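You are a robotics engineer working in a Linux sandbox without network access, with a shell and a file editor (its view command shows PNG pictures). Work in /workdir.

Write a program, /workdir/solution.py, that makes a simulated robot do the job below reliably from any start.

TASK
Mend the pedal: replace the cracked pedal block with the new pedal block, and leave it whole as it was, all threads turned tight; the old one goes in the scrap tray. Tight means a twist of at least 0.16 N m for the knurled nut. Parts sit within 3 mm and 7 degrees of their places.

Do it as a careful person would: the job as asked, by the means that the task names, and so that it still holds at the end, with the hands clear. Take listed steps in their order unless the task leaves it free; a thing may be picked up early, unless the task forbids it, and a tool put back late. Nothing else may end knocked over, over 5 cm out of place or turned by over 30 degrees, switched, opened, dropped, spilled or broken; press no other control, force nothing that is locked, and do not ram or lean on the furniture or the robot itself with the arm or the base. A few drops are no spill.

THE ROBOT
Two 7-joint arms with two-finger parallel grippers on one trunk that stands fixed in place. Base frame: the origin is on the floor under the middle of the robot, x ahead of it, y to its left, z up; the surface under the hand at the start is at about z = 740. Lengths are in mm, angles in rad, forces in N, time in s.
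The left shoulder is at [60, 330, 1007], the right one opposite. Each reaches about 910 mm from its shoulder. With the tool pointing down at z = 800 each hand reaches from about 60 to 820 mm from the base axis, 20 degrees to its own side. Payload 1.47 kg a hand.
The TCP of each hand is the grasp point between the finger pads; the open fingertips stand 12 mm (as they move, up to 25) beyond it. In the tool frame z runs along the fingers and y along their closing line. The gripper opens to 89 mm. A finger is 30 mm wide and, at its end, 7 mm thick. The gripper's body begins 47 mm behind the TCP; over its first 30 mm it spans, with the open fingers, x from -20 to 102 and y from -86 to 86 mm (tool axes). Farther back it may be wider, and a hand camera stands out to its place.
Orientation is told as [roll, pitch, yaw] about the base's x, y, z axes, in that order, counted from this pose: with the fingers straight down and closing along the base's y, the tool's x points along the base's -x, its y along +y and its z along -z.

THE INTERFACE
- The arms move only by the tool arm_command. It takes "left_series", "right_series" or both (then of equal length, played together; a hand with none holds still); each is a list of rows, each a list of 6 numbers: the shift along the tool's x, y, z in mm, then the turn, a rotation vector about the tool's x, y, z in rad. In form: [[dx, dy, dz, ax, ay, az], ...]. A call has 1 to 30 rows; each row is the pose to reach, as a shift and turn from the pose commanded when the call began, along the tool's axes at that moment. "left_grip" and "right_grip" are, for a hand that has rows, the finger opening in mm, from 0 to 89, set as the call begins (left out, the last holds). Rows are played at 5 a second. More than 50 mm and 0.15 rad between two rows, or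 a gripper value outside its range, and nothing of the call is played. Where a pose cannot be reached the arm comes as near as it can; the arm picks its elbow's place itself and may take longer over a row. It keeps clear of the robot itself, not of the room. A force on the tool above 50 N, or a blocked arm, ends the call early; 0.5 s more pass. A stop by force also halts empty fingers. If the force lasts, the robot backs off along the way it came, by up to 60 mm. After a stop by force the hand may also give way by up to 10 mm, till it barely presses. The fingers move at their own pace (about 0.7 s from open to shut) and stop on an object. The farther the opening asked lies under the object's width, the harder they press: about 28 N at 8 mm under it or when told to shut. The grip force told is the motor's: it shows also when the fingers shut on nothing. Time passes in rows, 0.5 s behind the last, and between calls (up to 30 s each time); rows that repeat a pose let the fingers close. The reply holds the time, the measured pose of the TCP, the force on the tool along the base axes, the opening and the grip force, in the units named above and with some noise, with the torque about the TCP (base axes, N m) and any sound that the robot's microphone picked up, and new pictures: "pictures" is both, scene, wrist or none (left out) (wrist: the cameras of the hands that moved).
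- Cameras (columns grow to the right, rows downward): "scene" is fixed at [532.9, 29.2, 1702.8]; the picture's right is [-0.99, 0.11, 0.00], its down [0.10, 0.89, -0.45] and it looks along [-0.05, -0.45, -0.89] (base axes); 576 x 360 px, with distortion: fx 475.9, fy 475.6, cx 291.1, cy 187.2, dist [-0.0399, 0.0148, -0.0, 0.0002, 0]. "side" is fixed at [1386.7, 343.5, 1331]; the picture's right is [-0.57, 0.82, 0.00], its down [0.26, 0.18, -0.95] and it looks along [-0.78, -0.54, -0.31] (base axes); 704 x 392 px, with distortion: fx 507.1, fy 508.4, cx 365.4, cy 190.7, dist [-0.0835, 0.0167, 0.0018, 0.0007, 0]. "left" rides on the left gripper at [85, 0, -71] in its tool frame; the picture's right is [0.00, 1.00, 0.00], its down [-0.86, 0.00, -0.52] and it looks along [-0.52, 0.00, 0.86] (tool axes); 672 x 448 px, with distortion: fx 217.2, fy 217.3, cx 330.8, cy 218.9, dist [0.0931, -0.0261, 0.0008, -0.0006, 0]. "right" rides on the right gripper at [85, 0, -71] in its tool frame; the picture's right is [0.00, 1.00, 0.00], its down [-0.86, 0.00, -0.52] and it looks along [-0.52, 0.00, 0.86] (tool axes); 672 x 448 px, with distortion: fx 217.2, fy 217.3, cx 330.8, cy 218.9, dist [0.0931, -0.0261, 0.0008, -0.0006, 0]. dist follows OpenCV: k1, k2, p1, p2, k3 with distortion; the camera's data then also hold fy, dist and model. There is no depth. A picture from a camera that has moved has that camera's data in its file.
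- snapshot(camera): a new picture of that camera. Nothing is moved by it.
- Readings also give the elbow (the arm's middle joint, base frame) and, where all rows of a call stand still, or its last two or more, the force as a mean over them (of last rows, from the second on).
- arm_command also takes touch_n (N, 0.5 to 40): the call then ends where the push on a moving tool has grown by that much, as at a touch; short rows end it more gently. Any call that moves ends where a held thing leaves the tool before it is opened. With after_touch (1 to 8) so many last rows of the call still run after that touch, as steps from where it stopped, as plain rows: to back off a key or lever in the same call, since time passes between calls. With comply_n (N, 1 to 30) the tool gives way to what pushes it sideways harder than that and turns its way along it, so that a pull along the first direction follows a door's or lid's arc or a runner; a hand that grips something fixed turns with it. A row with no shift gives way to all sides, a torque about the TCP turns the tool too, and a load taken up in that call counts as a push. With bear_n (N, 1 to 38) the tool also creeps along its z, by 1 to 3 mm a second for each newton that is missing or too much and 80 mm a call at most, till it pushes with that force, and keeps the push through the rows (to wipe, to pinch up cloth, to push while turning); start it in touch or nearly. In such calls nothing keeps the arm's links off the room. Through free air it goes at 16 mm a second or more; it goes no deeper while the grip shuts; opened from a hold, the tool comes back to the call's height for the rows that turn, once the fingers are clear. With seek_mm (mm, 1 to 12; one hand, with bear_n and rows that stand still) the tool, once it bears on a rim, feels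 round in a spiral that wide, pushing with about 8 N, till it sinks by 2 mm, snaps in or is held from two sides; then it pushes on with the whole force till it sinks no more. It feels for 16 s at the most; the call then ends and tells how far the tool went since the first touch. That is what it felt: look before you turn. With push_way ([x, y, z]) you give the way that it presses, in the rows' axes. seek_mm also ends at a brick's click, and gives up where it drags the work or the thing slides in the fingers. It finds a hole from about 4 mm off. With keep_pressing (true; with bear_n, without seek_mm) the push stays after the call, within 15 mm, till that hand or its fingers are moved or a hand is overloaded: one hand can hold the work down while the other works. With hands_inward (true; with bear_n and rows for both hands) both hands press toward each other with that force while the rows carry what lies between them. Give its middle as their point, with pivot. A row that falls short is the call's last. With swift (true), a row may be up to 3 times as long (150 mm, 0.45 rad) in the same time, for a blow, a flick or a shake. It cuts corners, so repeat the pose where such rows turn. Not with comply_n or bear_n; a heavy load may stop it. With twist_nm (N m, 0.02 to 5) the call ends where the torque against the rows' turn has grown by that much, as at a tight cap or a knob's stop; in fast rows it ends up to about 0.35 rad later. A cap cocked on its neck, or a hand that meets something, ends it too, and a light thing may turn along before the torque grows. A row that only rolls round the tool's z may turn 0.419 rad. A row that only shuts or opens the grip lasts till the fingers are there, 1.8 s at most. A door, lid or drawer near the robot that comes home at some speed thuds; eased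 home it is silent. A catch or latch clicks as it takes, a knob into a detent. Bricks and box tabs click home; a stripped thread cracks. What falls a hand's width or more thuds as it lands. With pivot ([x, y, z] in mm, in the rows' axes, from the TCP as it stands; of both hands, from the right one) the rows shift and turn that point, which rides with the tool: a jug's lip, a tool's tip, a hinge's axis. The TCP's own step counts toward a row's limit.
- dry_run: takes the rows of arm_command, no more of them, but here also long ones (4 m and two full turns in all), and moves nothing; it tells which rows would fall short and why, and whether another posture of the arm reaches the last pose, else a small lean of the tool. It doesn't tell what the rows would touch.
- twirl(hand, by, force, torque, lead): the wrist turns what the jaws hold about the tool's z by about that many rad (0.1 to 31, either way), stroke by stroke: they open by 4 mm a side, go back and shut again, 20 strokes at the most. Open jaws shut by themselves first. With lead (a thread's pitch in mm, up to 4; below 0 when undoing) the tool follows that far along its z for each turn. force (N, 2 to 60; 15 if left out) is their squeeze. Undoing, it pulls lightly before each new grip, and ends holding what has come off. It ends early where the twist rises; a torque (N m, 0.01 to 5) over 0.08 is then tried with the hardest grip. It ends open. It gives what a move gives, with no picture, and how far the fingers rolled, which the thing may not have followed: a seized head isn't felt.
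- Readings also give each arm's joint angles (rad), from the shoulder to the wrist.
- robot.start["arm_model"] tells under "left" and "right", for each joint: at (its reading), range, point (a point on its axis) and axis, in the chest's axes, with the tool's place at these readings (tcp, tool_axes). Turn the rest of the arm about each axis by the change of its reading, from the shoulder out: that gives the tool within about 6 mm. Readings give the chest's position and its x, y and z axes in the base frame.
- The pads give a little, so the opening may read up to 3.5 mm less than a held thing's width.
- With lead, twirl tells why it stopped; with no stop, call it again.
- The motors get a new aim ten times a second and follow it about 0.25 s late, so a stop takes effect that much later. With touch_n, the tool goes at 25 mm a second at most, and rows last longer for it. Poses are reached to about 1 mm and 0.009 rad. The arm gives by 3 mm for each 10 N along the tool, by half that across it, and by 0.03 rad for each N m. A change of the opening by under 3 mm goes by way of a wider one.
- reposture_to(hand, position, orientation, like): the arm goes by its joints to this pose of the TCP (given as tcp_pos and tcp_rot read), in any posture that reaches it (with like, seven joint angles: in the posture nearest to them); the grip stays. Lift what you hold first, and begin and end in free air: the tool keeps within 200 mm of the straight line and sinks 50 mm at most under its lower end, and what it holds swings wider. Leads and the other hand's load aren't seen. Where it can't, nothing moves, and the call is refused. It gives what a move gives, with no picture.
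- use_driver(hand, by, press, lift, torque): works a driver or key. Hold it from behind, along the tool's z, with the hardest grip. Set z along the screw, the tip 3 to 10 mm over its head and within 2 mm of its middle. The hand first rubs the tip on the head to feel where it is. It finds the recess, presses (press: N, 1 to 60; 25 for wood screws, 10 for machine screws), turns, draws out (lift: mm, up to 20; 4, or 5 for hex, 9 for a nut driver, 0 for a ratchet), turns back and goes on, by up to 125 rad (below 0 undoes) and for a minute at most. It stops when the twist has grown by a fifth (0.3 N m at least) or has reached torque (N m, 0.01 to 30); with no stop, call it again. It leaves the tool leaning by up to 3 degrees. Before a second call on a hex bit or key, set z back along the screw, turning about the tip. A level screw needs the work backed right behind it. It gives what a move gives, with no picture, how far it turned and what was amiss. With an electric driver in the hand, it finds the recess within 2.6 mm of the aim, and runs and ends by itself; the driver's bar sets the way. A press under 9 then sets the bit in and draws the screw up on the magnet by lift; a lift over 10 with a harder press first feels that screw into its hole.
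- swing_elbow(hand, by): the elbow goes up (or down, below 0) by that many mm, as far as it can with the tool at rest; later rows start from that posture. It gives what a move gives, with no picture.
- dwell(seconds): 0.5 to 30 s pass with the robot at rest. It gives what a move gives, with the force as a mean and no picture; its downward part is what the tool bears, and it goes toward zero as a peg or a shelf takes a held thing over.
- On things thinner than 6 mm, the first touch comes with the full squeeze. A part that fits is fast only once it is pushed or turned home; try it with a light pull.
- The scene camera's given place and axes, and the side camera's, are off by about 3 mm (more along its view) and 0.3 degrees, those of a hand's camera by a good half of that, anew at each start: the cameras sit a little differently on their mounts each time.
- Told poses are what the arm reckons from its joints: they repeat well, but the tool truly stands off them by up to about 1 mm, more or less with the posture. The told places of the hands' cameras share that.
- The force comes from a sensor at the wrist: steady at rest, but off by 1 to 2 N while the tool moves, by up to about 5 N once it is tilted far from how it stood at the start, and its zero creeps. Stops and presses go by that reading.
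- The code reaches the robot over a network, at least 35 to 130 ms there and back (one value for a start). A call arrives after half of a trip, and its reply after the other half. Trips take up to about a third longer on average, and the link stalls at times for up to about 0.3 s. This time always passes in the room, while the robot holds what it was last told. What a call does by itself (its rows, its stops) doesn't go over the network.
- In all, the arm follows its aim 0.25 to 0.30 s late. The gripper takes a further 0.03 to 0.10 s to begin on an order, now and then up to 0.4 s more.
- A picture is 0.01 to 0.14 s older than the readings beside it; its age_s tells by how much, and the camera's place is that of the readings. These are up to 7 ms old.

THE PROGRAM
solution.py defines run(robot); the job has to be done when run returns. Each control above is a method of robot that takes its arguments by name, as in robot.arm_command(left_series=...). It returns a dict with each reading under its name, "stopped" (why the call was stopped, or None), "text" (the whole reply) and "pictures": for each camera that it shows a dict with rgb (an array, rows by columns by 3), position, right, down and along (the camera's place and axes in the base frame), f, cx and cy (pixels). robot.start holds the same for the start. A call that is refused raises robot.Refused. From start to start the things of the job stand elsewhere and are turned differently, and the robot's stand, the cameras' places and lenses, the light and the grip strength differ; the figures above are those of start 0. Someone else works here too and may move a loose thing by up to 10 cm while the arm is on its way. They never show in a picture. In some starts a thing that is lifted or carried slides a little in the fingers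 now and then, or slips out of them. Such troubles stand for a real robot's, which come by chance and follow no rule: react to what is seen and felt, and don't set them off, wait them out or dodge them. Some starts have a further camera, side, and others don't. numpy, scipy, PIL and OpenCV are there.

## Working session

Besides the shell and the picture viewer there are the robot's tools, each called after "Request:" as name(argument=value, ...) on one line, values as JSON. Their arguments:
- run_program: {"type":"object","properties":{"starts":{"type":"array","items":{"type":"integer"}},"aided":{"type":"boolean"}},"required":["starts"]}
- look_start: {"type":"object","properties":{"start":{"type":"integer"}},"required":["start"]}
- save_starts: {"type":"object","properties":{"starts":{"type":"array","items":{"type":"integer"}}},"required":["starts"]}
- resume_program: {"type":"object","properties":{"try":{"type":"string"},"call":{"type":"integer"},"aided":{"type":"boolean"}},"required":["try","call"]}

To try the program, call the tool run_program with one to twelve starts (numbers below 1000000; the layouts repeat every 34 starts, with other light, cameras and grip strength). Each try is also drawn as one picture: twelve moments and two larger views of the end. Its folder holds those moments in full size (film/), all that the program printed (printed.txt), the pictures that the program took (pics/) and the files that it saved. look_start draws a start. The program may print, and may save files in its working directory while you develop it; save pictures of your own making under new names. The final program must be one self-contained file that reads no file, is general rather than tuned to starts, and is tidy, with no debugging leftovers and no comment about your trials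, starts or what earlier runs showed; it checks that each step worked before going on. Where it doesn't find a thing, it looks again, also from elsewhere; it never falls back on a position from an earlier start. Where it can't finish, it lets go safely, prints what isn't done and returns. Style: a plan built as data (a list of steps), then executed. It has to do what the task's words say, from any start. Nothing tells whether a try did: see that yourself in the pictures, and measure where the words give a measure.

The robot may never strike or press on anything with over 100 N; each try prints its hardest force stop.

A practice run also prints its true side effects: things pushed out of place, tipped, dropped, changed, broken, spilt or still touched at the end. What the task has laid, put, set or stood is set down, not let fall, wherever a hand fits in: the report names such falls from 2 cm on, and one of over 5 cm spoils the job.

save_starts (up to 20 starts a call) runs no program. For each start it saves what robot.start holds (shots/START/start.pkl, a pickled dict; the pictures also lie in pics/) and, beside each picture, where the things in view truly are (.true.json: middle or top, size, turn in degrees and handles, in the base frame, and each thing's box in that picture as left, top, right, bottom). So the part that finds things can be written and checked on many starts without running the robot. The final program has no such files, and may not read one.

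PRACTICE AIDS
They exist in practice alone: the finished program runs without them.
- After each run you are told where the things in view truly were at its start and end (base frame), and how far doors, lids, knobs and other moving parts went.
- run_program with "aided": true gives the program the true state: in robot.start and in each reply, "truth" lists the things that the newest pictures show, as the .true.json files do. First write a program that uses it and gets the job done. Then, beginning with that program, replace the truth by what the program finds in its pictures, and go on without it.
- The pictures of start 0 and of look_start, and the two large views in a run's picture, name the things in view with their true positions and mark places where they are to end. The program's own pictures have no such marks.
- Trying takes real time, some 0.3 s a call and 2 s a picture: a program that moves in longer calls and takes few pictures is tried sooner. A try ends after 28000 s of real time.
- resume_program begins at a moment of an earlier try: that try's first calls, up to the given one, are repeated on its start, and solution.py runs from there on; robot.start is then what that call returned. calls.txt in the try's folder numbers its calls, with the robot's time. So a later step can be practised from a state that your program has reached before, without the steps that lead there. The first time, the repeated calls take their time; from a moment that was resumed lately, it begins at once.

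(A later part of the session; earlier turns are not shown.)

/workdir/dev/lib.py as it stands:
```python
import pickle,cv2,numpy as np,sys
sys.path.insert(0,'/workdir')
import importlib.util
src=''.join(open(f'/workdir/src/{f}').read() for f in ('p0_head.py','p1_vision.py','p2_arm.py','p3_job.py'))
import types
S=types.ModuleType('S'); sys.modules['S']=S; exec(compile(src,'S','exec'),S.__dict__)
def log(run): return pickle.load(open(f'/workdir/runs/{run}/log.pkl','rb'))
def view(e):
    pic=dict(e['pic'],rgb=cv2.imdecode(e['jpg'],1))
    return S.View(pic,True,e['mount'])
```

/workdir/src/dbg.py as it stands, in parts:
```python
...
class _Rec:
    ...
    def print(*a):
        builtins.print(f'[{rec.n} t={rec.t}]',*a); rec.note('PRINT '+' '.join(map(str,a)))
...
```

```bash
cd /workdir && for s in 121 110 125 111 113; do echo == $s; cat runs/015_start$s/printed.txt | cut -c1-200; done; echo; grep -n "put_on_nut\|PRINT" runs/015_start121/trace.txt | sed 's/ r=\[[^]]*\]//' | cut -c1-260 | tail -50
```

```text
== 121
[275 t=618.3] tighten the first nut: the first nut doesn't get tight
[317 t=745.0] tighten the first nut: the first nut doesn't get tight
[377 t=897.3] The pedal is mended, and the cracked block is in the scrap tray.
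[387 t=911.3] TIGHT first nut 5.0 5.0 rolled 0.21 -0.01 -0.08 True
[397 t=926.7] TIGHT second nut -1.0 -1.0 rolled 0.33 0.02 0.0 True
== 110
[144 t=276.1] put on the end plate: the end plate has left the fingers
[149 t=282.1] put on the end plate: the fingers missed the end plate
[237 t=443.1] screw on the first nut: the first nut doesn't come down on the plate
[309 t=604.2] The pedal is mended, and the cracked block is in the scrap tray.
[319 t=620.3] TIGHT first nut -106.0 -106.0 rolled 0.36 0.05 -0.02 True
[329 t=628.8] TIGHT second nut -148.0 -148.0 rolled 0.03 -0.02 -0.12 True
== 125
[156 t=363.4] put on the new block: the new block doesn't go down on the rods
[185 t=419.0] put on the new block: the new block doesn't go down on the rods
[330 t=721.2] The pedal is mended, and the cracked block is in the scrap tray.
[340 t=729.8] TIGHT first nut 25.0 25.0 rolled 0.00 0.04 -0.04 True
[350 t=737.6] TIGHT second nut 2.0 2.0 rolled 0.01 0.01 -0.08 True
== 111
[250 t=521.6] check the pedal and lift the hand clear: the nuts don't sit as they did
[252 t=522.6] The pedal is mended, and the cracked block is in the scrap tray.
[262 t=531.8] TIGHT first nut -69.0 -69.0 rolled 0.00 0.06 -0.05 True
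[272 t=548.5] TIGHT second nut -5.0 -6.0 rolled 0.42 0.02 0.18 False
== 113
[125 t=257.0] put on the new block: the new block has left the fingers
[135 t=267.7] put on the new block: the new block is nowhere to be seen
[143 t=275.6] put on the new block: the new block is nowhere to be seen
[151 t=283.6] put on the new block: the new block is nowhere to be seen
[152 t=285.3] Not done: put on the new block; put on the end plate; screw on the second nut; screw on the first nut; tighten the first nut; tighten the second nut; check the pedal and lift the hand cl

190:190 t=405.1 put_on_nut.stroke.roll {'twist_nm': 0.07, 'left_grip': 18.0} rows=14 p=[605.7, -17.1, 902.6] F=[3.3, -1.3, 0.8] w=21.6 gf=6.3 q7=-2.346
191:191 t=409.1 put_on_nut.stroke.roll {'left_grip': 30.0} rows=15 p=[604.5, -16.4, 903.3] F=[0.1, 0.0, 0.3] w=30.5 gf=0.1 q7=2.339
192:192 t=413.9 put_on_nut.stroke.roll {'twist_nm': 0.07, 'left_grip': 18.0} rows=14 p=[605.0, -17.0, 902.4] F=[0.7, -0.5, 0.2] w=21.6 gf=7.0 q7=-2.334
193:193 t=418.0 put_on_nut.stroke.roll {'left_grip': 30.0} rows=15 p=[604.7, -16.7, 902.5] F=[0.0, 0.2, 0.0] w=30.5 gf=0.0 q7=2.342
194:194 t=422.0 put_on_nut.stroke.roll {'twist_nm': 0.07, 'left_grip': 18.0} rows=14 p=[605.5, -17.0, 902.5] F=[2.4, -1.4, 1.2] w=21.6 gf=7.3 q7=-2.347
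195:195 t=425.9 put_on_nut.stroke.roll {'left_grip': 30.0} rows=15 p=[605.3, -16.6, 902.7] F=[0.3, 0.4, 0.3] w=30.5 gf=0.1 q7=2.354
196:196 t=427.6 put_on_nut.stroke.roll {'twist_nm': 0.07, 'left_grip': 18.0} rows=14 p=[604.9, -17.2, 902.5] F=[-0.4, 0.0, 0.4] w=22.1 gf=7.4 q7=1.613 STOP stopped in row 5 (left hand): the torque grew by the amount asked; the commanded pose is now the measure
197:197 t=428.6 put_on_nut.grip {'left_grip': 31.0} rows=1 p=[605.2, -16.4, 902.5] F=[-0.1, 0.3, 0.3] w=30.5 gf=0.1 q7=1.609
198:198 t=429.7 put_on_nut.fetch.pick_up.travel.rise {} rows=2 p=[605.2, -16.2, 924.7] F=[-0.1, -0.2, 0.4] w=30.5 gf=0.0 q7=1.607
199:199 t=431.9 put_on_nut.fetch.pick_up.travel.sweep.roll {'left_grip': 36.0} rows=7 p=[605.3, -16.6, 924.3] F=[-0.2, 0.3, 0.4] w=35.5 gf=0.0 q7=-0.791
200:200 t=433.3 put_on_nut.fetch.pick_up.travel.sweep {'left_grip': 36.0} rows=3 p=[520.3, 66.1, 923.6] F=[0.2, 0.2, 0.6] w=35.5 gf=0.0 q7=-0.881
201:201 PIC21 put_on_nut.fetch.pick_up.look
202:202 t=436.5 put_on_nut.fetch.pick_up.lower {} rows=11 p=[519.2, 66.1, 805.9] F=[-0.3, 0.0, 0.3] w=35.5 gf=0.0 q7=-0.77
203:203 PIC22 put_on_nut.fetch.pick_up.look
204:204 t=437.7 put_on_nut.fetch.pick_up.lower {} rows=1 p=[520.5, 67.0, 806.3] F=[0.1, 0.1, 0.0] w=35.5 gf=0.0 q7=-0.773
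205:205 t=439.7 put_on_nut.fetch.pick_up.lower {'touch_n': 6} rows=7 p=[520.6, 66.5, 771.5] F=[0.2, 0.1, 0.2] w=35.5 gf=0.0 q7=-0.738
206:206 t=440.7 put_on_nut.fetch.pick_up.grip {'left_grip': 0.0} rows=1 p=[520.5, 66.5, 771.6] F=[0.0, 0.2, 0.3] w=22.3 gf=20.0 q7=-0.738
207:207 PIC23 put_on_nut.fetch.pick_up.take_hold
208:208 t=442.1 put_on_nut.fetch.pick_up {} rows=3 p=[520.0, 66.6, 791.7] F=[0.1, 0.1, -0.1] w=22.3 gf=19.9 q7=-0.759
209:209 t=444.4 put_on_nut.start_thread.bring_over_seat.travel.rise {} rows=8 p=[519.9, 66.7, 932.4] F=[0.2, 0.3, -0.3] w=22.3 gf=19.7 q7=-0.88
210:210 t=446.6 put_on_nut.start_thread.bring_over_seat.travel.sweep.roll {} rows=8 p=[520.4, 66.8, 932.6] F=[0.0, 0.1, -0.2] w=22.3 gf=20.2 q7=2.098
211:211 t=448.2 put_on_nut.start_thread.bring_over_seat.travel.sweep {} rows=4 p=[651.7, 30.3, 931.7] F=[0.1, 0.3, -0.6] w=22.3 gf=20.0 q7=2.075
212:212 PIC24 put_on_nut.start_thread.bring_over_seat held knurled nut off(tool)=[ 2.   1.2 -2.6] tilt=0
213:213 t=449.4 put_on_nut.start_thread.bring_over_seat.lower {} rows=2 p=[651.4, 30.4, 915.2] F=[0.2, 0.2, -0.1] w=22.3 gf=20.5 q7=2.077
214:214 t=452.4 put_on_nut.start_thread.feel_down {'touch_n': 3.0} rows=15 p=[651.9, 29.7, 902.6] F=[0.3, -0.1, 0.5] w=22.1 gf=19.0 q7=2.079 STOP stopped in row 12 (left hand): the force on the tool changed by as much as was asked; the commanded pose now lies 
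215:215 t=453.5 put_on_nut.start_thread {} rows=2 p=[651.9, 29.8, 902.6] F=[2.8, -1.1, 1.0] w=22.1 gf=20.2 q7=2.079
216:216 t=458.3 put_on_nut.start_thread.stroke.roll {'twist_nm': 0.12} rows=17 p=[652.5, 29.7, 902.0] F=[2.4, -0.7, 1.9] w=21.6 gf=19.8 q7=-2.405
217:217 t=459.8 put_on_nut.start_thread.comes_away {'touch_n': 3.5} rows=4 p=[652.5, 29.7, 902.0] F=[3.7, -1.6, 0.2] w=21.6 gf=19.4 q7=-2.41 STOP stopped in row 4 (left hand): the force on the tool changed by as much as was asked; the commanded pose now lies o
218:218 t=464.0 put_on_nut.stroke.roll {'left_grip': 30.0} rows=15 p=[650.7, 31.0, 902.6] F=[0.1, 0.1, 0.0] w=30.0 gf=0.1 q7=2.368
219:219 t=468.5 put_on_nut.stroke.roll {'twist_nm': 0.07, 'left_grip': 18.0} rows=14 p=[651.7, 29.7, 903.1] F=[3.0, -1.0, 1.2] w=21.6 gf=7.3 q7=-2.368
220:220 t=472.4 put_on_nut.stroke.roll {'left_grip': 30.0} rows=15 p=[651.2, 29.9, 903.3] F=[0.0, 0.0, 0.2] w=30.5 gf=0.1 q7=2.367
221:221 t=477.7 put_on_nut.stroke.roll {'twist_nm': 0.07, 'left_grip': 18.0} rows=14 p=[652.4, 29.6, 902.8] F=[2.5, 0.4, 2.1] w=21.6 gf=6.4 q7=-2.361
222:222 t=481.7 put_on_nut.stroke.roll {'left_grip': 30.0} rows=15 p=[650.9, 29.8, 902.9] F=[0.0, 0.3, 0.4] w=30.5 gf=0.2 q7=2.368
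223:223 t=486.5 put_on_nut.stroke.roll {'twist_nm': 0.07, 'left_grip': 18.0} rows=14 p=[652.4, 29.6, 902.7] F=[5.0, -1.0, 0.5] w=21.6 gf=6.9 q7=-2.363
224:224 t=490.8 put_on_nut.stroke.roll {'left_grip': 30.0} rows=15 p=[651.5, 30.7, 902.2] F=[0.0, 0.3, 0.5] w=30.5 gf=0.0 q7=2.365
225:225 t=495.6 put_on_nut.stroke.roll {'twist_nm': 0.07, 'left_grip': 18.0} rows=14 p=[652.2, 29.5, 902.4] F=[2.2, 0.1, 1.2] w=21.6 gf=6.8 q7=-2.377
226:226 t=499.5 put_on_nut.stroke.roll {'left_grip': 30.0} rows=15 p=[651.5, 29.3, 902.9] F=[0.4, 0.2, 0.2] w=30.5 gf=0.1 q7=2.379
227:227 t=504.3 put_on_nut.stroke.roll {'twist_nm': 0.07, 'left_grip': 18.0} rows=14 p=[651.2, 29.5, 902.4] F=[-0.4, 0.5, 3.1] w=22.3 gf=8.2 q7=-2.377
228:228 t=508.3 put_on_nut.stroke.roll {'left_grip': 30.0} rows=15 p=[651.2, 29.6, 903.4] F=[-0.1, 0.2, 0.2] w=30.0 gf=0.1 q7=2.386
229:229 t=511.9 put_on_nut.stroke.roll {'twist_nm': 0.07, 'left_grip': 18.0} rows=14 p=[652.0, 29.6, 902.8] F=[2.8, -1.1, 2.3] w=21.6 gf=7.3 q7=-2.388
230:230 t=515.8 put_on_nut.stroke.roll {'left_grip': 30.0} rows=15 p=[651.8, 29.4, 902.6] F=[0.3, 0.5, 0.4] w=30.5 gf=0.0 q7=2.382
231:231 t=520.2 put_on_nut.stroke.roll {'twist_nm': 0.07, 'left_grip': 18.0} rows=14 p=[651.6, 29.6, 902.1] F=[-0.4, 0.3, 0.8] w=22.1 gf=8.3 q7=-1.695 STOP stopped in row 13 (left hand): the torque grew by the amount asked; the commanded pose is now the measur
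232:232 t=523.6 put_on_nut.stroke.roll {'left_grip': 30.0} rows=13 p=[651.7, 29.4, 903.1] F=[-0.3, 0.4, 0.5] w=29.5 gf=0.0 q7=2.405
233:233 t=525.0 put_on_nut.stroke.roll {'twist_nm': 0.07, 'left_grip': 18.0} rows=14 p=[651.9, 29.4, 903.0] F=[0.3, -0.4, 0.5] w=22.1 gf=8.2 q7=2.215 STOP stopped in row 3 (left hand): the torque grew by the amount asked; the commanded pose is now the measured
234:234 t=526.1 put_on_nut.grip {'left_grip': 31.0} rows=1 p=[652.0, 29.8, 902.8] F=[-0.1, 0.2, 0.5] w=30.5 gf=0.1 q7=2.215
276:PRINT tighten the first nut: the first nut doesn't get tight
319:PRINT tighten the first nut: the first nut doesn't get tight
380:PRINT The pedal is mended, and the cracked block is in the scrap tray.
391:PRINT TIGHT first nut 5.0 5.0 rolled 0.21 -0.01 -0.08 True
402:PRINT TIGHT second nut -1.0 -1.0 rolled 0.33 0.02 0.0 True
```

```bash
cd /workdir && grep -n "twirl\|PRINT" runs/015_start121/trace.txt | sed 's/ r=\[[^]]*\]//; s/F=\[[^]]*\]//' | cut -c1-330; echo; sed -n 176,190p runs/015_start121/trace.txt | sed 's/ r=\[[^]]*\]//' | cut -c1-220; python - <<'E'
import sys; sys.path.insert(0,'dev')
from lib import *
L=log('015_start121')
for i,e in enumerate(L):
    if i>=19: print(i,e['n'],e['tag'][-40:],[(t['name'][:9],t['centre'],t.get('yaw')) for t in e['truth'] if 'nut' in t['name']])
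E
```

```text
276:PRINT tighten the first nut: the first nut doesn't get tight
319:PRINT tighten the first nut: the first nut doesn't get tight
380:PRINT The pedal is mended, and the cracked block is in the scrap tray.
391:PRINT TIGHT first nut 5.0 5.0 rolled 0.21 -0.01 -0.08 True
402:PRINT TIGHT second nut -1.0 -1.0 rolled 0.33 0.02 0.0 True

176 t=352.0 put_on_nut.start_thread.bring_over_seat.lower {} rows=2 p=[604.4, -16.8, 913.4] F=[-0.2, 0.0, -0.2] w=22.3 gf=19.7 q7=2.012
177 t=355.0 put_on_nut.start_thread.feel_down {'touch_n': 3.0} rows=15 p=[605.0, -17.3, 901.9] F=[0.3, 0.1, 0.3] w=22.1 gf=20.3 q7=2.012 STOP stopped in row 12 (left hand): the force on the tool changed by as much as was
178 t=356.1 put_on_nut.start_thread {} rows=2 p=[605.0, -17.3, 901.9] F=[2.3, -0.7, 1.0] w=22.1 gf=20.4 q7=2.012
179 t=360.1 put_on_nut.start_thread.stroke.roll {'twist_nm': 0.12} rows=17 p=[605.4, -17.1, 901.4] F=[2.5, 0.2, 2.1] w=21.6 gf=19.9 q7=-2.363
180 t=361.4 put_on_nut.start_thread.comes_away {'touch_n': 3.5} rows=4 p=[605.5, -17.1, 901.4] F=[0.7, 0.2, 0.9] w=21.6 gf=19.8 q7=-2.361 STOP stopped in row 4 (left hand): the force on the tool changed by as much as was
181 t=365.4 put_on_nut.stroke.roll {'left_grip': 30.0} rows=15 p=[603.9, -16.3, 902.7] F=[-0.1, 0.3, 0.2] w=30.0 gf=0.1 q7=2.337
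182 t=370.7 put_on_nut.stroke.roll {'twist_nm': 0.07, 'left_grip': 18.0} rows=14 p=[604.9, -17.0, 902.7] F=[3.0, 0.3, 1.2] w=21.6 gf=6.5 q7=-2.349
183 t=374.7 put_on_nut.stroke.roll {'left_grip': 30.0} rows=15 p=[604.4, -17.0, 902.7] F=[-0.2, 0.0, -0.1] w=30.5 gf=0.1 q7=2.342
184 t=379.5 put_on_nut.stroke.roll {'twist_nm': 0.07, 'left_grip': 18.0} rows=14 p=[605.8, -17.1, 902.6] F=[2.4, 0.5, 1.3] w=21.6 gf=6.6 q7=-2.335
185 t=383.5 put_on_nut.stroke.roll {'left_grip': 30.0} rows=15 p=[604.7, -17.1, 902.2] F=[0.0, 0.2, 0.4] w=30.5 gf=0.1 q7=2.34
186 t=388.3 put_on_nut.stroke.roll {'twist_nm': 0.07, 'left_grip': 18.0} rows=14 p=[605.8, -17.0, 902.6] F=[2.6, -0.1, 1.2] w=21.6 gf=6.6 q7=-2.351
187 t=392.4 put_on_nut.stroke.roll {'left_grip': 30.0} rows=15 p=[605.0, -17.1, 903.6] F=[-0.1, 0.2, -0.2] w=30.5 gf=0.0 q7=2.34
188 t=396.0 put_on_nut.stroke.roll {'twist_nm': 0.07, 'left_grip': 18.0} rows=14 p=[605.0, -17.2, 902.6] F=[2.7, -1.0, 1.0] w=21.6 gf=7.1 q7=-2.339
189 t=399.9 put_on_nut.stroke.roll {'left_grip': 30.0} rows=15 p=[604.9, -16.0, 902.4] F=[0.1, 0.4, 0.2] w=30.5 gf=0.1 q7=2.349
190 t=405.1 put_on_nut.stroke.roll {'twist_nm': 0.07, 'left_grip': 18.0} rows=14 p=[605.7, -17.1, 902.6] F=[3.3, -1.3, 0.8] w=21.6 gf=6.3 q7=-2.346
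19 170 put_on_nut.fetch.pick_up.take_hold [('knurled n', [521.0, 66.0, 749.0], -145.0), ('knurled n', [712.0, 138.0, 749.0], -74.0)]
20 175 put_on_nut.start_thread.bring_over_seat [('knurled n', [521.0, 66.0, 749.0], -145.0), ('knurled n', [606.0, -14.0, 911.0], 24.0)]
21 201 put_on_nut.fetch.pick_up.look [('knurled n', [521.0, 66.0, 749.0], -145.0), ('knurled n', [606.0, -16.0, 874.0], 18.0)]
22 203 put_on_nut.fetch.pick_up.look [('knurled n', [521.0, 66.0, 749.0], -145.0), ('knurled n', [606.0, -16.0, 874.0], 18.0)]
23 207 put_on_nut.fetch.pick_up.take_hold [('knurled n', [522.0, 67.0, 749.0], -145.0), ('knurled n', [606.0, -16.0, 874.0], 18.0)]
24 212 put_on_nut.start_thread.bring_over_seat [('knurled n', [653.0, 32.0, 910.0], 31.0), ('knurled n', [606.0, -16.0, 874.0], 18.0)]
25 377 check_and_withdraw.look [('knurled n', [653.0, 30.0, 874.0], 5.0), ('knurled n', [606.0, -16.0, 874.0], -1.0)]
26 382 check_tight.yaw [('knurled n', [653.0, 30.0, 874.0], 5.0), ('knurled n', [606.0, -16.0, 874.0], -1.0)]
27 387 check_tight.yaw [('knurled n', [653.0, 30.0, 874.0], 5.0), ('knurled n', [606.0, -16.0, 874.0], -1.0)]
28 392 check_tight.yaw [('knurled n', [653.0, 30.0, 874.0], 5.0), ('knurled n', [606.0, -16.0, 874.0], -1.0)]
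29 397 check_tight.yaw [('knurled n', [653.0, 30.0, 874.0], 5.0), ('knurled n', [606.0, -16.0, 874.0], -1.0)]
```

```bash
cd /workdir && sed -n 130,158p runs/015_start110/trace.txt | sed 's/ r=\[[^]]*\]//' | cut -c1-240; echo ....;  sed -n 205,275p runs/015_start110/trace.txt | sed 's/ r=\[[^]]*\]//' | cut -c1-220
```

```text
130 t=259.1 put_on.slide_on.let_go {} rows=4 p=[439.5, 466.9, 894.3] F=[-0.1, 0.2, -0.4] w=35.2 gf=0.1 q7=1.248
131 t=260.1 put_on.fetch.pick_up.travel.rise {} rows=2 p=[439.5, 466.9, 925.8] F=[0.0, 0.3, 0.1] w=35.2 gf=0.0 q7=1.253
132 t=261.1 put_on.fetch.pick_up.travel.sweep.roll {'left_grip': 31.2} rows=2 p=[439.4, 467.3, 925.4] F=[0.0, 0.6, 0.2] w=31.2 gf=0.1 q7=0.449
133 t=262.7 put_on.fetch.pick_up.travel.sweep {'left_grip': 31.2} rows=5 p=[402.3, 654.8, 924.9] F=[-0.2, 0.1, 0.0] w=31.2 gf=0.1 q7=-0.024
134 PIC13 put_on.fetch.pick_up.look
135 t=265.9 put_on.fetch.pick_up.lower {} rows=11 p=[402.7, 655.0, 803.9] F=[-0.3, 0.3, 0.1] w=31.2 gf=0.1 q7=-0.129
136 PIC14 put_on.fetch.pick_up.look
137 t=267.1 put_on.fetch.pick_up.lower {} rows=1 p=[402.7, 655.2, 804.3] F=[0.0, 0.0, 0.0] w=31.2 gf=0.0 q7=-0.129
138 t=269.1 put_on.fetch.pick_up.lower {'touch_n': 6} rows=7 p=[403.1, 655.3, 769.4] F=[-0.3, -0.1, -0.2] w=31.2 gf=0.0 q7=-0.173
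139 t=270.1 put_on.fetch.pick_up.grip {'left_grip': 0.0} rows=1 p=[403.3, 655.1, 769.7] F=[-0.2, 0.0, 0.2] w=17.3 gf=26.5 q7=-0.173
140 PIC15 put_on.fetch.pick_up.take_hold
141 t=271.5 put_on.fetch.pick_up {} rows=3 p=[402.8, 655.4, 789.8] F=[-0.3, 0.3, -0.6] w=17.3 gf=26.9 q7=-0.147
142 t=273.6 put_on.slide_on.bring_over_seat.travel.rise {} rows=8 p=[403.9, 655.4, 931.3] F=[0.0, 0.4, -0.4] w=17.3 gf=26.5 q7=-0.012
143 t=274.6 put_on.slide_on.bring_over_seat.travel.sweep.roll {} rows=2 p=[404.1, 655.5, 930.5] F=[0.0, -0.1, -0.6] w=17.3 gf=27.0 q7=-0.78
144 t=276.1 put_on.slide_on.bring_over_seat.travel.sweep {} rows=4 p=[439.1, 499.7, 930.3] F=[-0.4, 0.3, 0.2] w=0.0 gf=20.0 q7=-0.382
PRINT put on the end plate: the end plate has left the fingers
145 t=277.4 put_on.lift_off.travel.sweep {'left_grip': 28.2} rows=1 p=[439.6, 499.5, 925.3] F=[-0.2, 0.1, 0.3] w=28.0 gf=0.0 q7=-0.386
146 t=278.2 put_on.lift_off.lower {} rows=1 p=[439.9, 499.7, 916.2] F=[-0.1, 0.5, 0.2] w=28.0 gf=0.0 q7=-0.389
147 t=279.8 put_on.lift_off.lower {'touch_n': 6} rows=5 p=[439.4, 500.3, 892.1] F=[-0.1, 0.1, 0.3] w=28.0 gf=0.0 q7=-0.398
148 t=280.9 put_on.lift_off.grip {'left_grip': 0.0} rows=1 p=[439.5, 500.3, 892.1] F=[0.0, 0.2, 0.5] w=0.0 gf=22.1 q7=-0.398
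149 t=282.1 put_on.lift_off.take_hold.grip {'left_grip': 31.2} rows=1 p=[439.5, 500.3, 892.1] F=[0.0, 0.1, 0.5] w=30.7 gf=0.1 q7=-0.398
PRINT put on the end plate: the fingers missed the end plate
150 t=283.1 put_on.fetch.pick_up.search.hover_to_see.travel.rise {} rows=2 p=[439.9, 500.1, 925.3] F=[0.0, 0.4, -0.1] w=30.7 gf=0.1 q7=-0.387
151 t=284.1 put_on.fetch.pick_up.search.hover_to_see.travel {} rows=1 p=[439.2, 500.0, 959.5] F=[0.0, 0.2, 0.0] w=30.7 gf=0.1 q7=-0.379
152 t=285.5 put_on.fetch.pick_up.search.hover_to_see.travel.sweep {} rows=4 p=[402.9, 483.4, 959.1] F=[0.0, 0.0, -0.1] w=30.7 gf=0.0 q7=0.054
153 PIC16 put_on.fetch.pick_up.search.hover_to_see.look
154 t=286.9 put_on.fetch.pick_up.travel.sweep.roll {'left_grip': 31.2} rows=2 p=[403.3, 483.4, 959.1] F=[-0.2, 0.1, 0.3] w=30.7 gf=0.0 q7=-0.457
155 t=289.5 put_on.fetch.pick_up.travel.sweep {'left_grip': 31.2} rows=6 p=[425.1, 689.8, 925.8] F=[-0.3, 0.2, 0.1] w=30.7 gf=0.1 q7=-0.967
156 PIC17 put_on.fetch.pick_up.look
....
203 t=372.0 put_on_nut.stroke.roll {'twist_nm': 0.07, 'left_grip': 18.0} rows=14 p=[439.6, 466.2, 903.4] F=[2.1, -1.4, 0.4] w=21.6 gf=13.3 q7=-2.621
204 t=376.0 put_on_nut.stroke.roll {'left_grip': 30.0} rows=15 p=[439.0, 466.8, 904.1] F=[0.0, 0.0, 0.4] w=30.4 gf=0.1 q7=2.616
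205 t=380.4 put_on_nut.stroke.roll {'twist_nm': 0.07, 'left_grip': 18.0} rows=14 p=[439.7, 466.3, 903.8] F=[0.7, -0.5, 1.3] w=21.6 gf=13.1 q7=-2.604
206 t=384.2 put_on_nut.stroke.roll {'left_grip': 30.0} rows=15 p=[439.7, 466.7, 904.2] F=[0.2, 0.2, 0.0] w=30.4 gf=0.1 q7=2.611
207 t=388.6 put_on_nut.stroke.roll {'twist_nm': 0.07, 'left_grip': 18.0} rows=14 p=[440.0, 466.7, 903.6] F=[0.4, 0.0, 0.4] w=21.6 gf=12.9 q7=-2.602
208 t=392.4 put_on_nut.stroke.roll {'left_grip': 30.0} rows=15 p=[439.1, 467.2, 904.3] F=[-0.3, 0.3, 0.7] w=30.1 gf=0.1 q7=2.601
209 t=397.2 put_on_nut.stroke.roll {'twist_nm': 0.07, 'left_grip': 18.0} rows=14 p=[439.8, 466.4, 903.7] F=[0.6, 0.0, 0.8] w=21.6 gf=12.9 q7=-2.616
210 t=401.0 put_on_nut.stroke.roll {'left_grip': 30.0} rows=15 p=[439.9, 466.9, 904.4] F=[-0.3, 0.3, 0.2] w=30.1 gf=0.1 q7=2.613
211 t=403.6 put_on_nut.stroke.roll {'twist_nm': 0.07, 'left_grip': 18.0} rows=14 p=[440.0, 466.4, 904.1] F=[-0.9, -1.3, 0.8] w=21.6 gf=13.5 q7=0.864 STOP stopped in row 7 (left hand): the torque grew by the amount asked;
212 t=405.8 put_on_nut.stroke.roll {'left_grip': 30.0} rows=7 p=[439.8, 468.1, 903.8] F=[-0.1, 0.4, 0.3] w=30.1 gf=0.1 q7=2.632
213 t=407.2 put_on_nut.stroke.roll {'twist_nm': 0.07, 'left_grip': 18.0} rows=14 p=[439.6, 467.3, 903.8] F=[-1.1, -0.1, 0.0] w=21.6 gf=12.1 q7=2.327 STOP stopped in row 4 (left hand): the torque grew by the amount asked;
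214 t=408.2 put_on_nut.grip {'left_grip': 31.0} rows=1 p=[440.2, 466.6, 903.6] F=[-0.4, 0.6, 0.4] w=31.2 gf=0.1 q7=2.33
215 t=409.3 put_on_nut.fetch.pick_up.travel.rise {} rows=2 p=[440.0, 466.3, 925.5] F=[0.0, 0.4, 0.2] w=31.2 gf=0.0 q7=2.328
216 t=410.9 put_on_nut.fetch.pick_up.travel.sweep.roll {'left_grip': 36.0} rows=4 p=[439.8, 466.4, 925.6] F=[-0.3, 0.2, 0.3] w=36.5 gf=0.1 q7=0.709
217 t=412.2 put_on_nut.fetch.pick_up.travel.sweep {'left_grip': 36.0} rows=4 p=[318.6, 488.0, 926.0] F=[-0.1, 0.2, 0.2] w=36.5 gf=0.0 q7=0.579
218 PIC25 put_on_nut.fetch.pick_up.look
219 t=415.4 put_on_nut.fetch.pick_up.lower {} rows=11 p=[318.7, 489.0, 807.4] F=[-0.3, 0.2, 0.3] w=36.5 gf=0.2 q7=0.557
220 PIC26 put_on_nut.fetch.pick_up.look
221 t=416.4 put_on_nut.fetch.pick_up.lower {} rows=1 p=[319.6, 487.6, 807.6] F=[0.1, 0.4, 0.5] w=36.5 gf=0.0 q7=0.562
222 t=418.4 put_on_nut.fetch.pick_up.lower {'touch_n': 6} rows=7 p=[319.2, 487.9, 772.7] F=[0.1, 0.4, 0.2] w=36.5 gf=0.0 q7=0.534
223 t=419.8 put_on_nut.fetch.pick_up.grip {'left_grip': 0.0} rows=1 p=[319.2, 487.9, 772.6] F=[-0.2, 0.3, 0.4] w=21.6 gf=26.6 q7=0.534
224 PIC27 put_on_nut.fetch.pick_up.take_hold
225 t=421.1 put_on_nut.fetch.pick_up {} rows=3 p=[319.3, 488.1, 793.0] F=[-0.2, 0.4, -0.4] w=21.6 gf=27.3 q7=0.553
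226 t=423.3 put_on_nut.start_thread.bring_over_seat.travel.rise {} rows=8 p=[318.7, 487.7, 934.3] F=[0.0, 0.6, -0.2] w=21.6 gf=27.1 q7=0.581
227 t=424.7 put_on_nut.start_thread.bring_over_seat.travel.sweep.roll {} rows=4 p=[319.1, 487.6, 933.5] F=[-0.3, 0.3, -0.1] w=21.6 gf=27.0 q7=1.883
228 t=426.3 put_on_nut.start_thread.bring_over_seat.travel.sweep {} rows=4 p=[439.6, 533.9, 933.4] F=[-0.7, 0.3, 0.1] w=21.6 gf=26.7 q7=1.988
229 PIC28 put_on_nut.start_thread.bring_over_seat held knurled nut off(tool)=[ 0.4  0.2 -0.5] tilt=0
230 t=427.4 put_on_nut.start_thread.bring_over_seat.lower {} rows=2 p=[439.6, 533.4, 916.3] F=[-0.1, 0.1, 0.3] w=21.6 gf=27.0 q7=1.993
231 t=430.4 put_on_nut.start_thread.feel_down {'touch_n': 3.0} rows=15 p=[439.8, 532.9, 903.9] F=[0.4, -0.4, 0.7] w=21.6 gf=26.6 q7=1.988 STOP stopped in row 13 (left hand): the force on the tool changed by as much as wa
232 t=431.4 put_on_nut.start_thread {} rows=2 p=[439.8, 532.9, 903.9] F=[1.4, -1.7, 2.2] w=21.6 gf=27.0 q7=1.986
233 t=435.5 put_on_nut.start_thread.stroke.roll {'twist_nm': 0.12} rows=17 p=[439.9, 532.9, 902.9] F=[2.0, -2.0, 2.6] w=21.6 gf=26.6 q7=-2.644
234 t=436.7 put_on_nut.start_thread.comes_away {'touch_n': 3.5} rows=4 p=[439.9, 532.9, 902.9] F=[2.5, -1.1, 0.0] w=21.6 gf=26.8 q7=-2.648 STOP stopped in row 3 (left hand): the force on the tool changed by as much as wa
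235 t=440.5 put_on_nut.stroke.roll {'left_grip': 30.0} rows=15 p=[439.2, 533.3, 903.9] F=[-0.2, 0.3, 0.3] w=30.1 gf=0.1 q7=2.665
236 t=442.1 put_on_nut.stroke.roll {'twist_nm': 0.07, 'left_grip': 18.0} rows=14 p=[439.5, 533.4, 903.9] F=[0.1, -0.1, 0.3] w=21.6 gf=12.9 q7=1.991 STOP stopped in row 4 (left hand): the torque grew by the amount asked; 
237 t=443.1 put_on_nut.grip {'left_grip': 31.0} rows=1 p=[439.4, 533.4, 903.9] F=[0.0, 0.2, 0.5] w=31.2 gf=0.2 q7=1.991
PRINT screw on the first nut: the first nut doesn't come down on the plate
238 t=444.0 put_on_nut.unscrew.reach_round_nut.travel.rise {} rows=2 p=[439.2, 533.3, 925.9] F=[-0.1, 0.1, 0.1] w=31.2 gf=0.0 q7=1.991
239 t=445.4 put_on_nut.unscrew.reach_round_nut.travel.sweep.roll {'left_grip': 31.0} rows=4 p=[438.9, 533.5, 926.0] F=[-0.3, 0.2, 0.0] w=31.2 gf=0.0 q7=0.48
240 t=446.2 put_on_nut.unscrew.reach_round_nut.travel.sweep {'left_grip': 31.0} rows=1 p=[439.8, 532.6, 925.8] F=[-0.1, 0.2, 0.2] w=31.2 gf=0.1 q7=0.49
241 t=447.0 put_on_nut.unscrew.reach_round_nut.lower {} rows=1 p=[439.9, 532.6, 916.2] F=[-0.3, 0.3, 0.2] w=31.2 gf=0.1 q7=0.49
242 t=448.6 put_on_nut.unscrew.reach_round_nut.lower {'touch_n': 6} rows=5 p=[439.9, 532.8, 895.7] F=[-0.2, 0.2, 0.4] w=31.2 gf=0.1 q7=0.489
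243 t=449.6 put_on_nut.unscrew.grip {'left_grip': 0.0} rows=1 p=[440.1, 532.8, 895.7] F=[2.0, -0.7, 0.2] w=22.1 gf=27.0 q7=0.48
244 t=451.4 put_on_nut.unscrew.roll {} rows=6 p=[440.2, 532.7, 895.9] F=[2.3, -1.2, 0.0] w=22.1 gf=27.1 q7=1.679
245 t=454.8 put_on_nut.unscrew.stroke.roll {'left_grip': 30.0} rows=13 p=[439.4, 532.7, 903.3] F=[0.1, 0.4, 0.3] w=29.6 gf=0.1 q7=-2.644
246 t=458.4 put_on_nut.unscrew.stroke.roll {'left_grip': 12.0} rows=14 p=[439.5, 532.5, 904.0] F=[0.2, 0.2, 0.7] w=21.6 gf=25.0 q7=2.651
247 t=460.3 put_on_nut.unscrew.comes_away {'touch_n': 3.5} rows=7 p=[439.7, 532.7, 913.4] F=[-0.3, 0.5, 0.0] w=21.6 gf=25.1 q7=2.648
248 t=461.8 put_on_nut.fetch.set_aside.travel.rise {} rows=2 p=[439.8, 532.7, 933.9] F=[0.1, 0.2, -0.4] w=21.6 gf=25.4 q7=2.649
249 t=463.6 put_on_nut.fetch.set_aside.travel.sweep.roll {} rows=6 p=[440.0, 533.0, 932.7] F=[-0.1, 0.2, -0.4] w=21.6 gf=24.7 q7=0.576
250 t=465.0 put_on_nut.fetch.set_aside.travel.sweep {} rows=4 p=[318.9, 487.8, 933.1] F=[0.3, 0.2, -0.4] w=21.6 gf=25.0 q7=0.538
251 PIC29 put_on_nut.fetch.set_aside.look held knurled nut off(tool)=[-0.6  0.4  0.3] tilt=0
252 t=468.6 put_on_nut.fetch.set_aside.set_down.lower {} rows=14 p=[319.7, 487.9, 788.7] F=[0.0, 0.4, -0.3] w=21.6 gf=25.1 q7=0.52
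253 t=470.6 put_on_nut.fetch.set_aside.set_down.feel_down {'touch_n': 3.0} rows=10 p=[320.0, 488.3, 775.4] F=[-0.8, 0.0, 1.9] w=21.6 gf=24.8 q7=0.511 STOP stopped in row 7 (left hand): the force on the tool changed by as
254 t=471.6 put_on_nut.fetch.set_aside.set_down.let_go.grip {'left_grip': 35.0} rows=1 p=[319.9, 488.3, 775.4] F=[0.0, 0.5, 0.3] w=34.7 gf=0.2 q7=0.513
255 t=472.6 put_on_nut.fetch.set_aside.set_down.let_go {} rows=2 p=[319.6, 488.1, 793.6] F=[0.0, 0.5, 0.2] w=34.7 gf=0.0 q7=0.522
256 t=474.7 put_on_nut.fetch.pick_up.travel.rise {} rows=7 p=[319.1, 486.7, 925.2] F=[0.0, 0.3, -0.1] w=34.7 gf=0.0 q7=0.541
257 t=476.0 put_on_nut.fetch.pick_up.travel.sweep {'left_grip': 36.0} rows=1 p=[320.3, 487.9, 925.4] F=[-0.2, 0.1, 0.2] w=36.0 gf=0.0 q7=0.543
258 PIC30 put_on_nut.fetch.pick_up.look
259 t=479.3 put_on_nut.fetch.pick_up.lower {} rows=11 p=[319.1, 487.5, 807.7] F=[-0.3, 0.3, 0.0] w=36.0 gf=0.1 q7=0.532
260 PIC31 put_on_nut.fetch.pick_up.look
261 t=480.4 put_on_nut.fetch.pick_up.lower {} rows=1 p=[319.2, 487.5, 807.9] F=[-0.1, 0.4, 0.1] w=36.0 gf=0.1 q7=0.532
262 t=482.6 put_on_nut.fetch.pick_up.lower {'touch_n': 6} rows=8 p=[319.5, 487.6, 773.2] F=[0.1, 0.3, 0.3] w=36.0 gf=0.1 q7=0.52
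263 t=483.6 put_on_nut.fetch.pick_up.grip {'left_grip': 0.0} rows=1 p=[319.3, 487.5, 773.1] F=[-0.1, 0.3, 0.1] w=21.6 gf=26.5 q7=0.52
264 PIC32 put_on_nut.fetch.pick_up.take_hold
265 t=484.9 put_on_nut.fetch.pick_up {} rows=3 p=[318.8, 487.2, 792.3] F=[0.1, 0.5, -0.5] w=21.6 gf=27.2 q7=0.529
266 t=487.1 put_on_nut.start_thread.bring_over_seat.travel.rise {} rows=8 p=[319.6, 486.3, 934.8] F=[0.1, 0.3, -0.4] w=21.6 gf=26.9 q7=0.548
267 t=488.5 put_on_nut.start_thread.bring_over_seat.travel.sweep.roll {} rows=4 p=[319.1, 486.9, 934.1] F=[-0.1, 0.0, -0.3] w=21.6 gf=27.2 q7=1.85
268 t=489.9 put_on_nut.start_thread.bring_over_seat.travel.sweep {} rows=4 p=[440.0, 533.5, 934.0] F=[-0.4, 0.4, -0.4] w=21.6 gf=27.3 q7=1.984
269 PIC33 put_on_nut.start_thread.bring_over_seat held knurled nut off(tool)=[ 0.7  0.4 -0.4] tilt=0
270 t=491.0 put_on_nut.start_thread.bring_over_seat.lower {} rows=2 p=[439.3, 533.3, 916.3] F=[0.1, 0.2, 0.2] w=21.6 gf=26.7 q7=1.988
271 t=493.9 put_on_nut.start_thread.feel_down {'touch_n': 3.0} rows=15 p=[439.7, 533.0, 904.4] F=[0.6, 0.3, 0.5] w=21.6 gf=26.0 q7=1.993 STOP stopped in row 12 (left hand): the force on the tool changed by as much as was
272 t=494.9 put_on_nut.start_thread {} rows=2 p=[439.7, 533.0, 904.4] F=[1.8, -1.6, 2.5] w=21.6 gf=27.1 q7=1.991
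```

```bash
cd /workdir && grep  "tighten {" runs/015_start121/trace.txt | sed 's/ r=\[[^]]*\]//; s/F=\[[^]]*\]//' | cut -c1-330; echo; sed -n 236,250p runs/015_start121/trace.txt | cut -c1-300; echo; grep -h "tighten {" runs/015_*/trace.txt | sed 's/.*STOP//' | cut -c1-140 | sed 's/[0-9.]\+/N/g' | sort | uniq -c
```

```text
239 t=538.8 tighten {'by': 1.3, 'force': 30, 'torque': 0.22, 'lead': 1.0} rows=0 p=[651.7, 29.6, 895.3]  w=34.3 gf=0.2 q7=0.688 fingers rolled=1.292
246 t=554.6 tighten {'by': 1.3, 'force': 30, 'torque': 0.22, 'lead': 1.0} rows=0 p=[652.5, 29.7, 894.2]  w=33.6 gf=0.0 q7=0.646 fingers rolled=1.292
253 t=569.8 tighten {'by': 1.3, 'force': 30, 'torque': 0.22, 'lead': 1.0} rows=0 p=[651.7, 29.9, 894.4]  w=33.6 gf=0.1 q7=0.651 fingers rolled=1.292
260 t=585.2 tighten {'by': 1.3, 'force': 30, 'torque': 0.2, 'lead': 1.0} rows=0 p=[652.1, 29.8, 894.8]  w=33.6 gf=0.0 q7=0.646 fingers rolled=1.292
267 t=601.2 tighten {'by': 1.3, 'force': 30, 'torque': 0.19, 'lead': 1.0} rows=0 p=[652.2, 29.5, 894.8]  w=33.6 gf=0.0 q7=0.646 fingers rolled=1.292
274 t=617.0 tighten {'by': 1.3, 'force': 30, 'torque': 0.19, 'lead': 1.0} rows=0 p=[651.7, 30.0, 894.4]  w=33.6 gf=0.1 q7=0.644 fingers rolled=1.292
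281 t=634.2 tighten {'by': 1.3, 'force': 30, 'torque': 0.22, 'lead': 1.0} rows=0 p=[652.0, 29.9, 894.9]  w=33.6 gf=0.1 q7=0.642 fingers rolled=1.292
288 t=649.9 tighten {'by': 1.3, 'force': 30, 'torque': 0.22, 'lead': 1.0} rows=0 p=[652.4, 30.1, 894.7]  w=33.6 gf=0.0 q7=0.646 fingers rolled=1.292
295 t=665.5 tighten {'by': 1.3, 'force': 30, 'torque': 0.22, 'lead': 1.0} rows=0 p=[652.1, 29.6, 894.6]  w=33.6 gf=0.2 q7=0.646 fingers rolled=1.292
302 t=681.5 tighten {'by': 1.3, 'force': 30, 'torque': 0.2, 'lead': 1.0} rows=0 p=[652.7, 29.7, 894.5]  w=33.6 gf=0.0 q7=0.639 fingers rolled=1.292
309 t=712.2 tighten {'by': 1.3, 'force': 30, 'torque': 0.19, 'lead': 1.0} rows=0 p=[651.4, 29.9, 895.0]  w=33.6 gf=0.0 q7=0.55 fingers rolled=1.292
316 t=743.7 tighten {'by': 1.3, 'force': 30, 'torque': 0.19, 'lead': 1.0} rows=0 p=[651.5, 29.6, 894.9]  w=33.6 gf=0.0 q7=0.541 fingers rolled=1.292
323 t=759.6 tighten {'by': 1.3, 'force': 30, 'torque': 0.22, 'lead': 1.0} rows=0 p=[652.1, 29.7, 894.9]  w=33.6 gf=0.1 q7=0.639 fingers rolled=1.292
330 t=775.8 tighten {'by': 1.3, 'force': 30, 'torque': 0.22, 'lead': 1.0} rows=0 p=[652.0, 29.9, 894.9]  w=33.6 gf=0.0 q7=0.642 fingers rolled=1.292
337 t=791.2 tighten {'by': 1.3, 'force': 30, 'torque': 0.22, 'lead': 1.0} rows=0 p=[652.3, 29.6, 894.4]  w=33.6 gf=0.0 q7=0.642 fingers rolled=1.292
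344 t=809.4 tighten {'by': 1.3, 'force': 30, 'torque': 0.2, 'lead': 1.0} rows=0 p=[652.1, 30.7, 894.8]  w=33.1 gf=0.0 q7=1.773 STOP the twist at the wrist rose to the torque asked for fingers rolled=0.017
350 t=824.5 tighten {'by': 1.3, 'force': 30, 'torque': 0.22, 'lead': 1.0} rows=0 p=[605.1, -17.0, 894.6]  w=34.3 gf=0.2 q7=0.742 fingers rolled=1.292
357 t=847.8 tighten {'by': 1.3, 'force': 30, 'torque': 0.22, 'lead': 1.0} rows=0 p=[605.1, -16.8, 894.7]  w=34.3 gf=0.1 q7=0.761 fingers rolled=1.292
364 t=872.0 tighten {'by': 1.3, 'force': 30, 'torque': 0.22, 'lead': 1.0} rows=0 p=[604.8, -16.5, 894.9]  w=34.1 gf=0.0 q7=0.763 fingers rolled=1.292
371 t=891.1 tighten {'by': 1.3, 'force': 30, 'torque': 0.2, 'lead': 1.0} rows=0 p=[605.3, -16.8, 894.9]  w=34.1 gf=0.0 q7=1.78 STOP the twist at the wrist rose to the torque asked for fingers rolled=0.175

236 t=528.4 tighten.reach_round_nut.travel.sweep {'left_grip': 31.0} rows=3 p=[651.7, 30.3, 924.4] r=[-0.002, 0.0, -1.712] F=[0.1, 0.4, 0.5] w=30.5 gf=0.2 q7=1.962
237 t=529.2 tighten.reach_round_nut.lower {} rows=1 p=[651.9, 29.8, 915.6] r=[0.0, 0.0, -1.711] F=[0.2, 0.3, 0.7] w=30.5 gf=0.1 q7=1.965
238 t=530.9 tighten.reach_round_nut.lower {'touch_n': 6} rows=5 p=[651.3, 29.9, 894.4] r=[-0.002, 0.002, -1.711] F=[0.1, 0.3, 0.5] w=30.5 gf=0.0 q7=1.967
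239 t=538.8 tighten {'by': 1.3, 'force': 30, 'torque': 0.22, 'lead': 1.0} rows=0 p=[651.7, 29.6, 895.3] r=[-0.004, -0.002, -3.01] F=[0.1, 0.3, 0.4] w=34.3 gf=0.2 q7=0.688 fingers rolled=1.292
240 t=540.2 tighten.grip {'left_grip': 32.0} rows=1 p=[651.7, 29.6, 895.3] r=[-0.004, -0.002, -3.01] F=[0.1, 0.4, 0.6] w=31.7 gf=0.0 q7=0.688
241 t=541.2 tighten.reach_round_nut.travel.rise {} rows=2 p=[651.7, 29.9, 923.4] r=[-0.004, -0.002, -3.01] F=[0.0, 0.4, 0.3] w=31.7 gf=0.0 q7=0.681
242 t=542.7 tighten.reach_round_nut.travel.sweep.roll {'left_grip': 31.0} rows=4 p=[651.8, 30.4, 924.1] r=[0.004, 0.0, -1.705] F=[0.0, 0.5, 0.1] w=31.7 gf=0.0 q7=1.908
243 t=543.5 tighten.reach_round_nut.travel.sweep {'left_grip': 31.0} rows=1 p=[651.6, 30.3, 924.1] r=[0.003, 0.0, -1.71] F=[0.0, 0.4, 0.6] w=31.7 gf=0.0 q7=1.904
244 t=544.4 tighten.reach_round_nut.lower {} rows=1 p=[651.1, 29.1, 915.1] r=[0.003, 0.0, -1.71] F=[-0.2, 0.2, 0.9] w=31.7 gf=0.0 q7=1.906
245 t=546.0 tighten.reach_round_nut.lower {'touch_n': 6} rows=5 p=[651.7, 29.7, 893.8] r=[0.003, 0.0, -1.71] F=[0.0, 0.2, 0.4] w=31.7 gf=0.0 q7=1.904
246 t=554.6 tighten {'by': 1.3, 'force': 30, 'torque': 0.22, 'lead': 1.0} rows=0 p=[652.5, 29.7, 894.2] r=[0.004, -0.002, -3.007] F=[0.0, 0.5, 0.4] w=33.6 gf=0.0 q7=0.646 fingers rolled=1.292
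247 t=556.0 tighten.grip {'left_grip': 32.0} rows=1 p=[652.5, 29.6, 894.2] r=[0.004, -0.002, -3.007] F=[-0.1, 0.5, 0.3] w=31.7 gf=0.1 q7=0.646
248 t=557.0 tighten.reach_round_nut.travel.rise {} rows=2 p=[652.4, 29.4, 924.6] r=[0.004, -0.002, -3.007] F=[0.0, 0.4, 0.5] w=31.7 gf=0.1 q7=0.644
249 t=558.5 tighten.reach_round_nut.travel.sweep.roll {'left_grip': 31.0} rows=4 p=[652.4, 29.7, 924.6] r=[0.002, -0.005, -1.705] F=[0.0, 0.1, 0.5] w=31.2 gf=0.1 q7=1.871
250 t=559.3 tighten.reach_round_nut.travel.sweep {'left_grip': 31.0} rows=1 p=[652.2, 29.5, 924.4] r=[0.004, 0.005, -1.708] F=[0.1, 0.5, 0.6] w=31.2 gf=0.1 q7=1.873

     22  the twist at the wrist rose to the torque asked for fingers rolled=N
      2 N t=N tighten {'by': N, 'force': N, 'torque': N, 'lead': N} rows=N p=[N, -N, N] r=[-N, N, -N] F=[N, N
      1 N t=N tighten {'by': N, 'force': N, 'torque': N, 'lead': N} rows=N p=[N, -N, N] r=[N, N, -N] F=[N, N, N
      1 N t=N tighten {'by': N, 'force': N, 'torque': N, 'lead': N} rows=N p=[N, N, N] r=[-N, -N, -N] F=[N, 
      2 N t=N tighten {'by': N, 'force': N, 'torque': N, 'lead': N} rows=N p=[N, N, N] r=[-N, -N, -N] F=[N, N
      5 N t=N tighten {'by': N, 'force': N, 'torque': N, 'lead': N} rows=N p=[N, N, N] r=[-N, N, -N] F=[-N, N
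      1 N t=N tighten {'by': N, 'force': N, 'torque': N, 'lead': N} rows=N p=[N, N, N] r=[-N, N, -N] F=[N, -N
      2 N t=N tighten {'by': N, 'force': N, 'torque': N, 'lead': N} rows=N p=[N, N, N] r=[-N, N, -N] F=[N, N
      3 N t=N tighten {'by': N, 'force': N, 'torque': N, 'lead': N} rows=N p=[N, N, N] r=[N, -N, -N] F=[-N, N
      1 N t=N tighten {'by': N, 'force': N, 'torque': N, 'lead': N} rows=N p=[N, N, N] r=[N, -N, -N] F=[-N, N, 
      1 N t=N tighten {'by': N, 'force': N, 'torque': N, 'lead': N} rows=N p=[N, N, N] r=[N, -N, -N] F=[N, N
      1 N t=N tighten {'by': N, 'force': N, 'torque': N, 'lead': N} rows=N p=[N, N, N] r=[N, N, -N] F=[N, N, N
```

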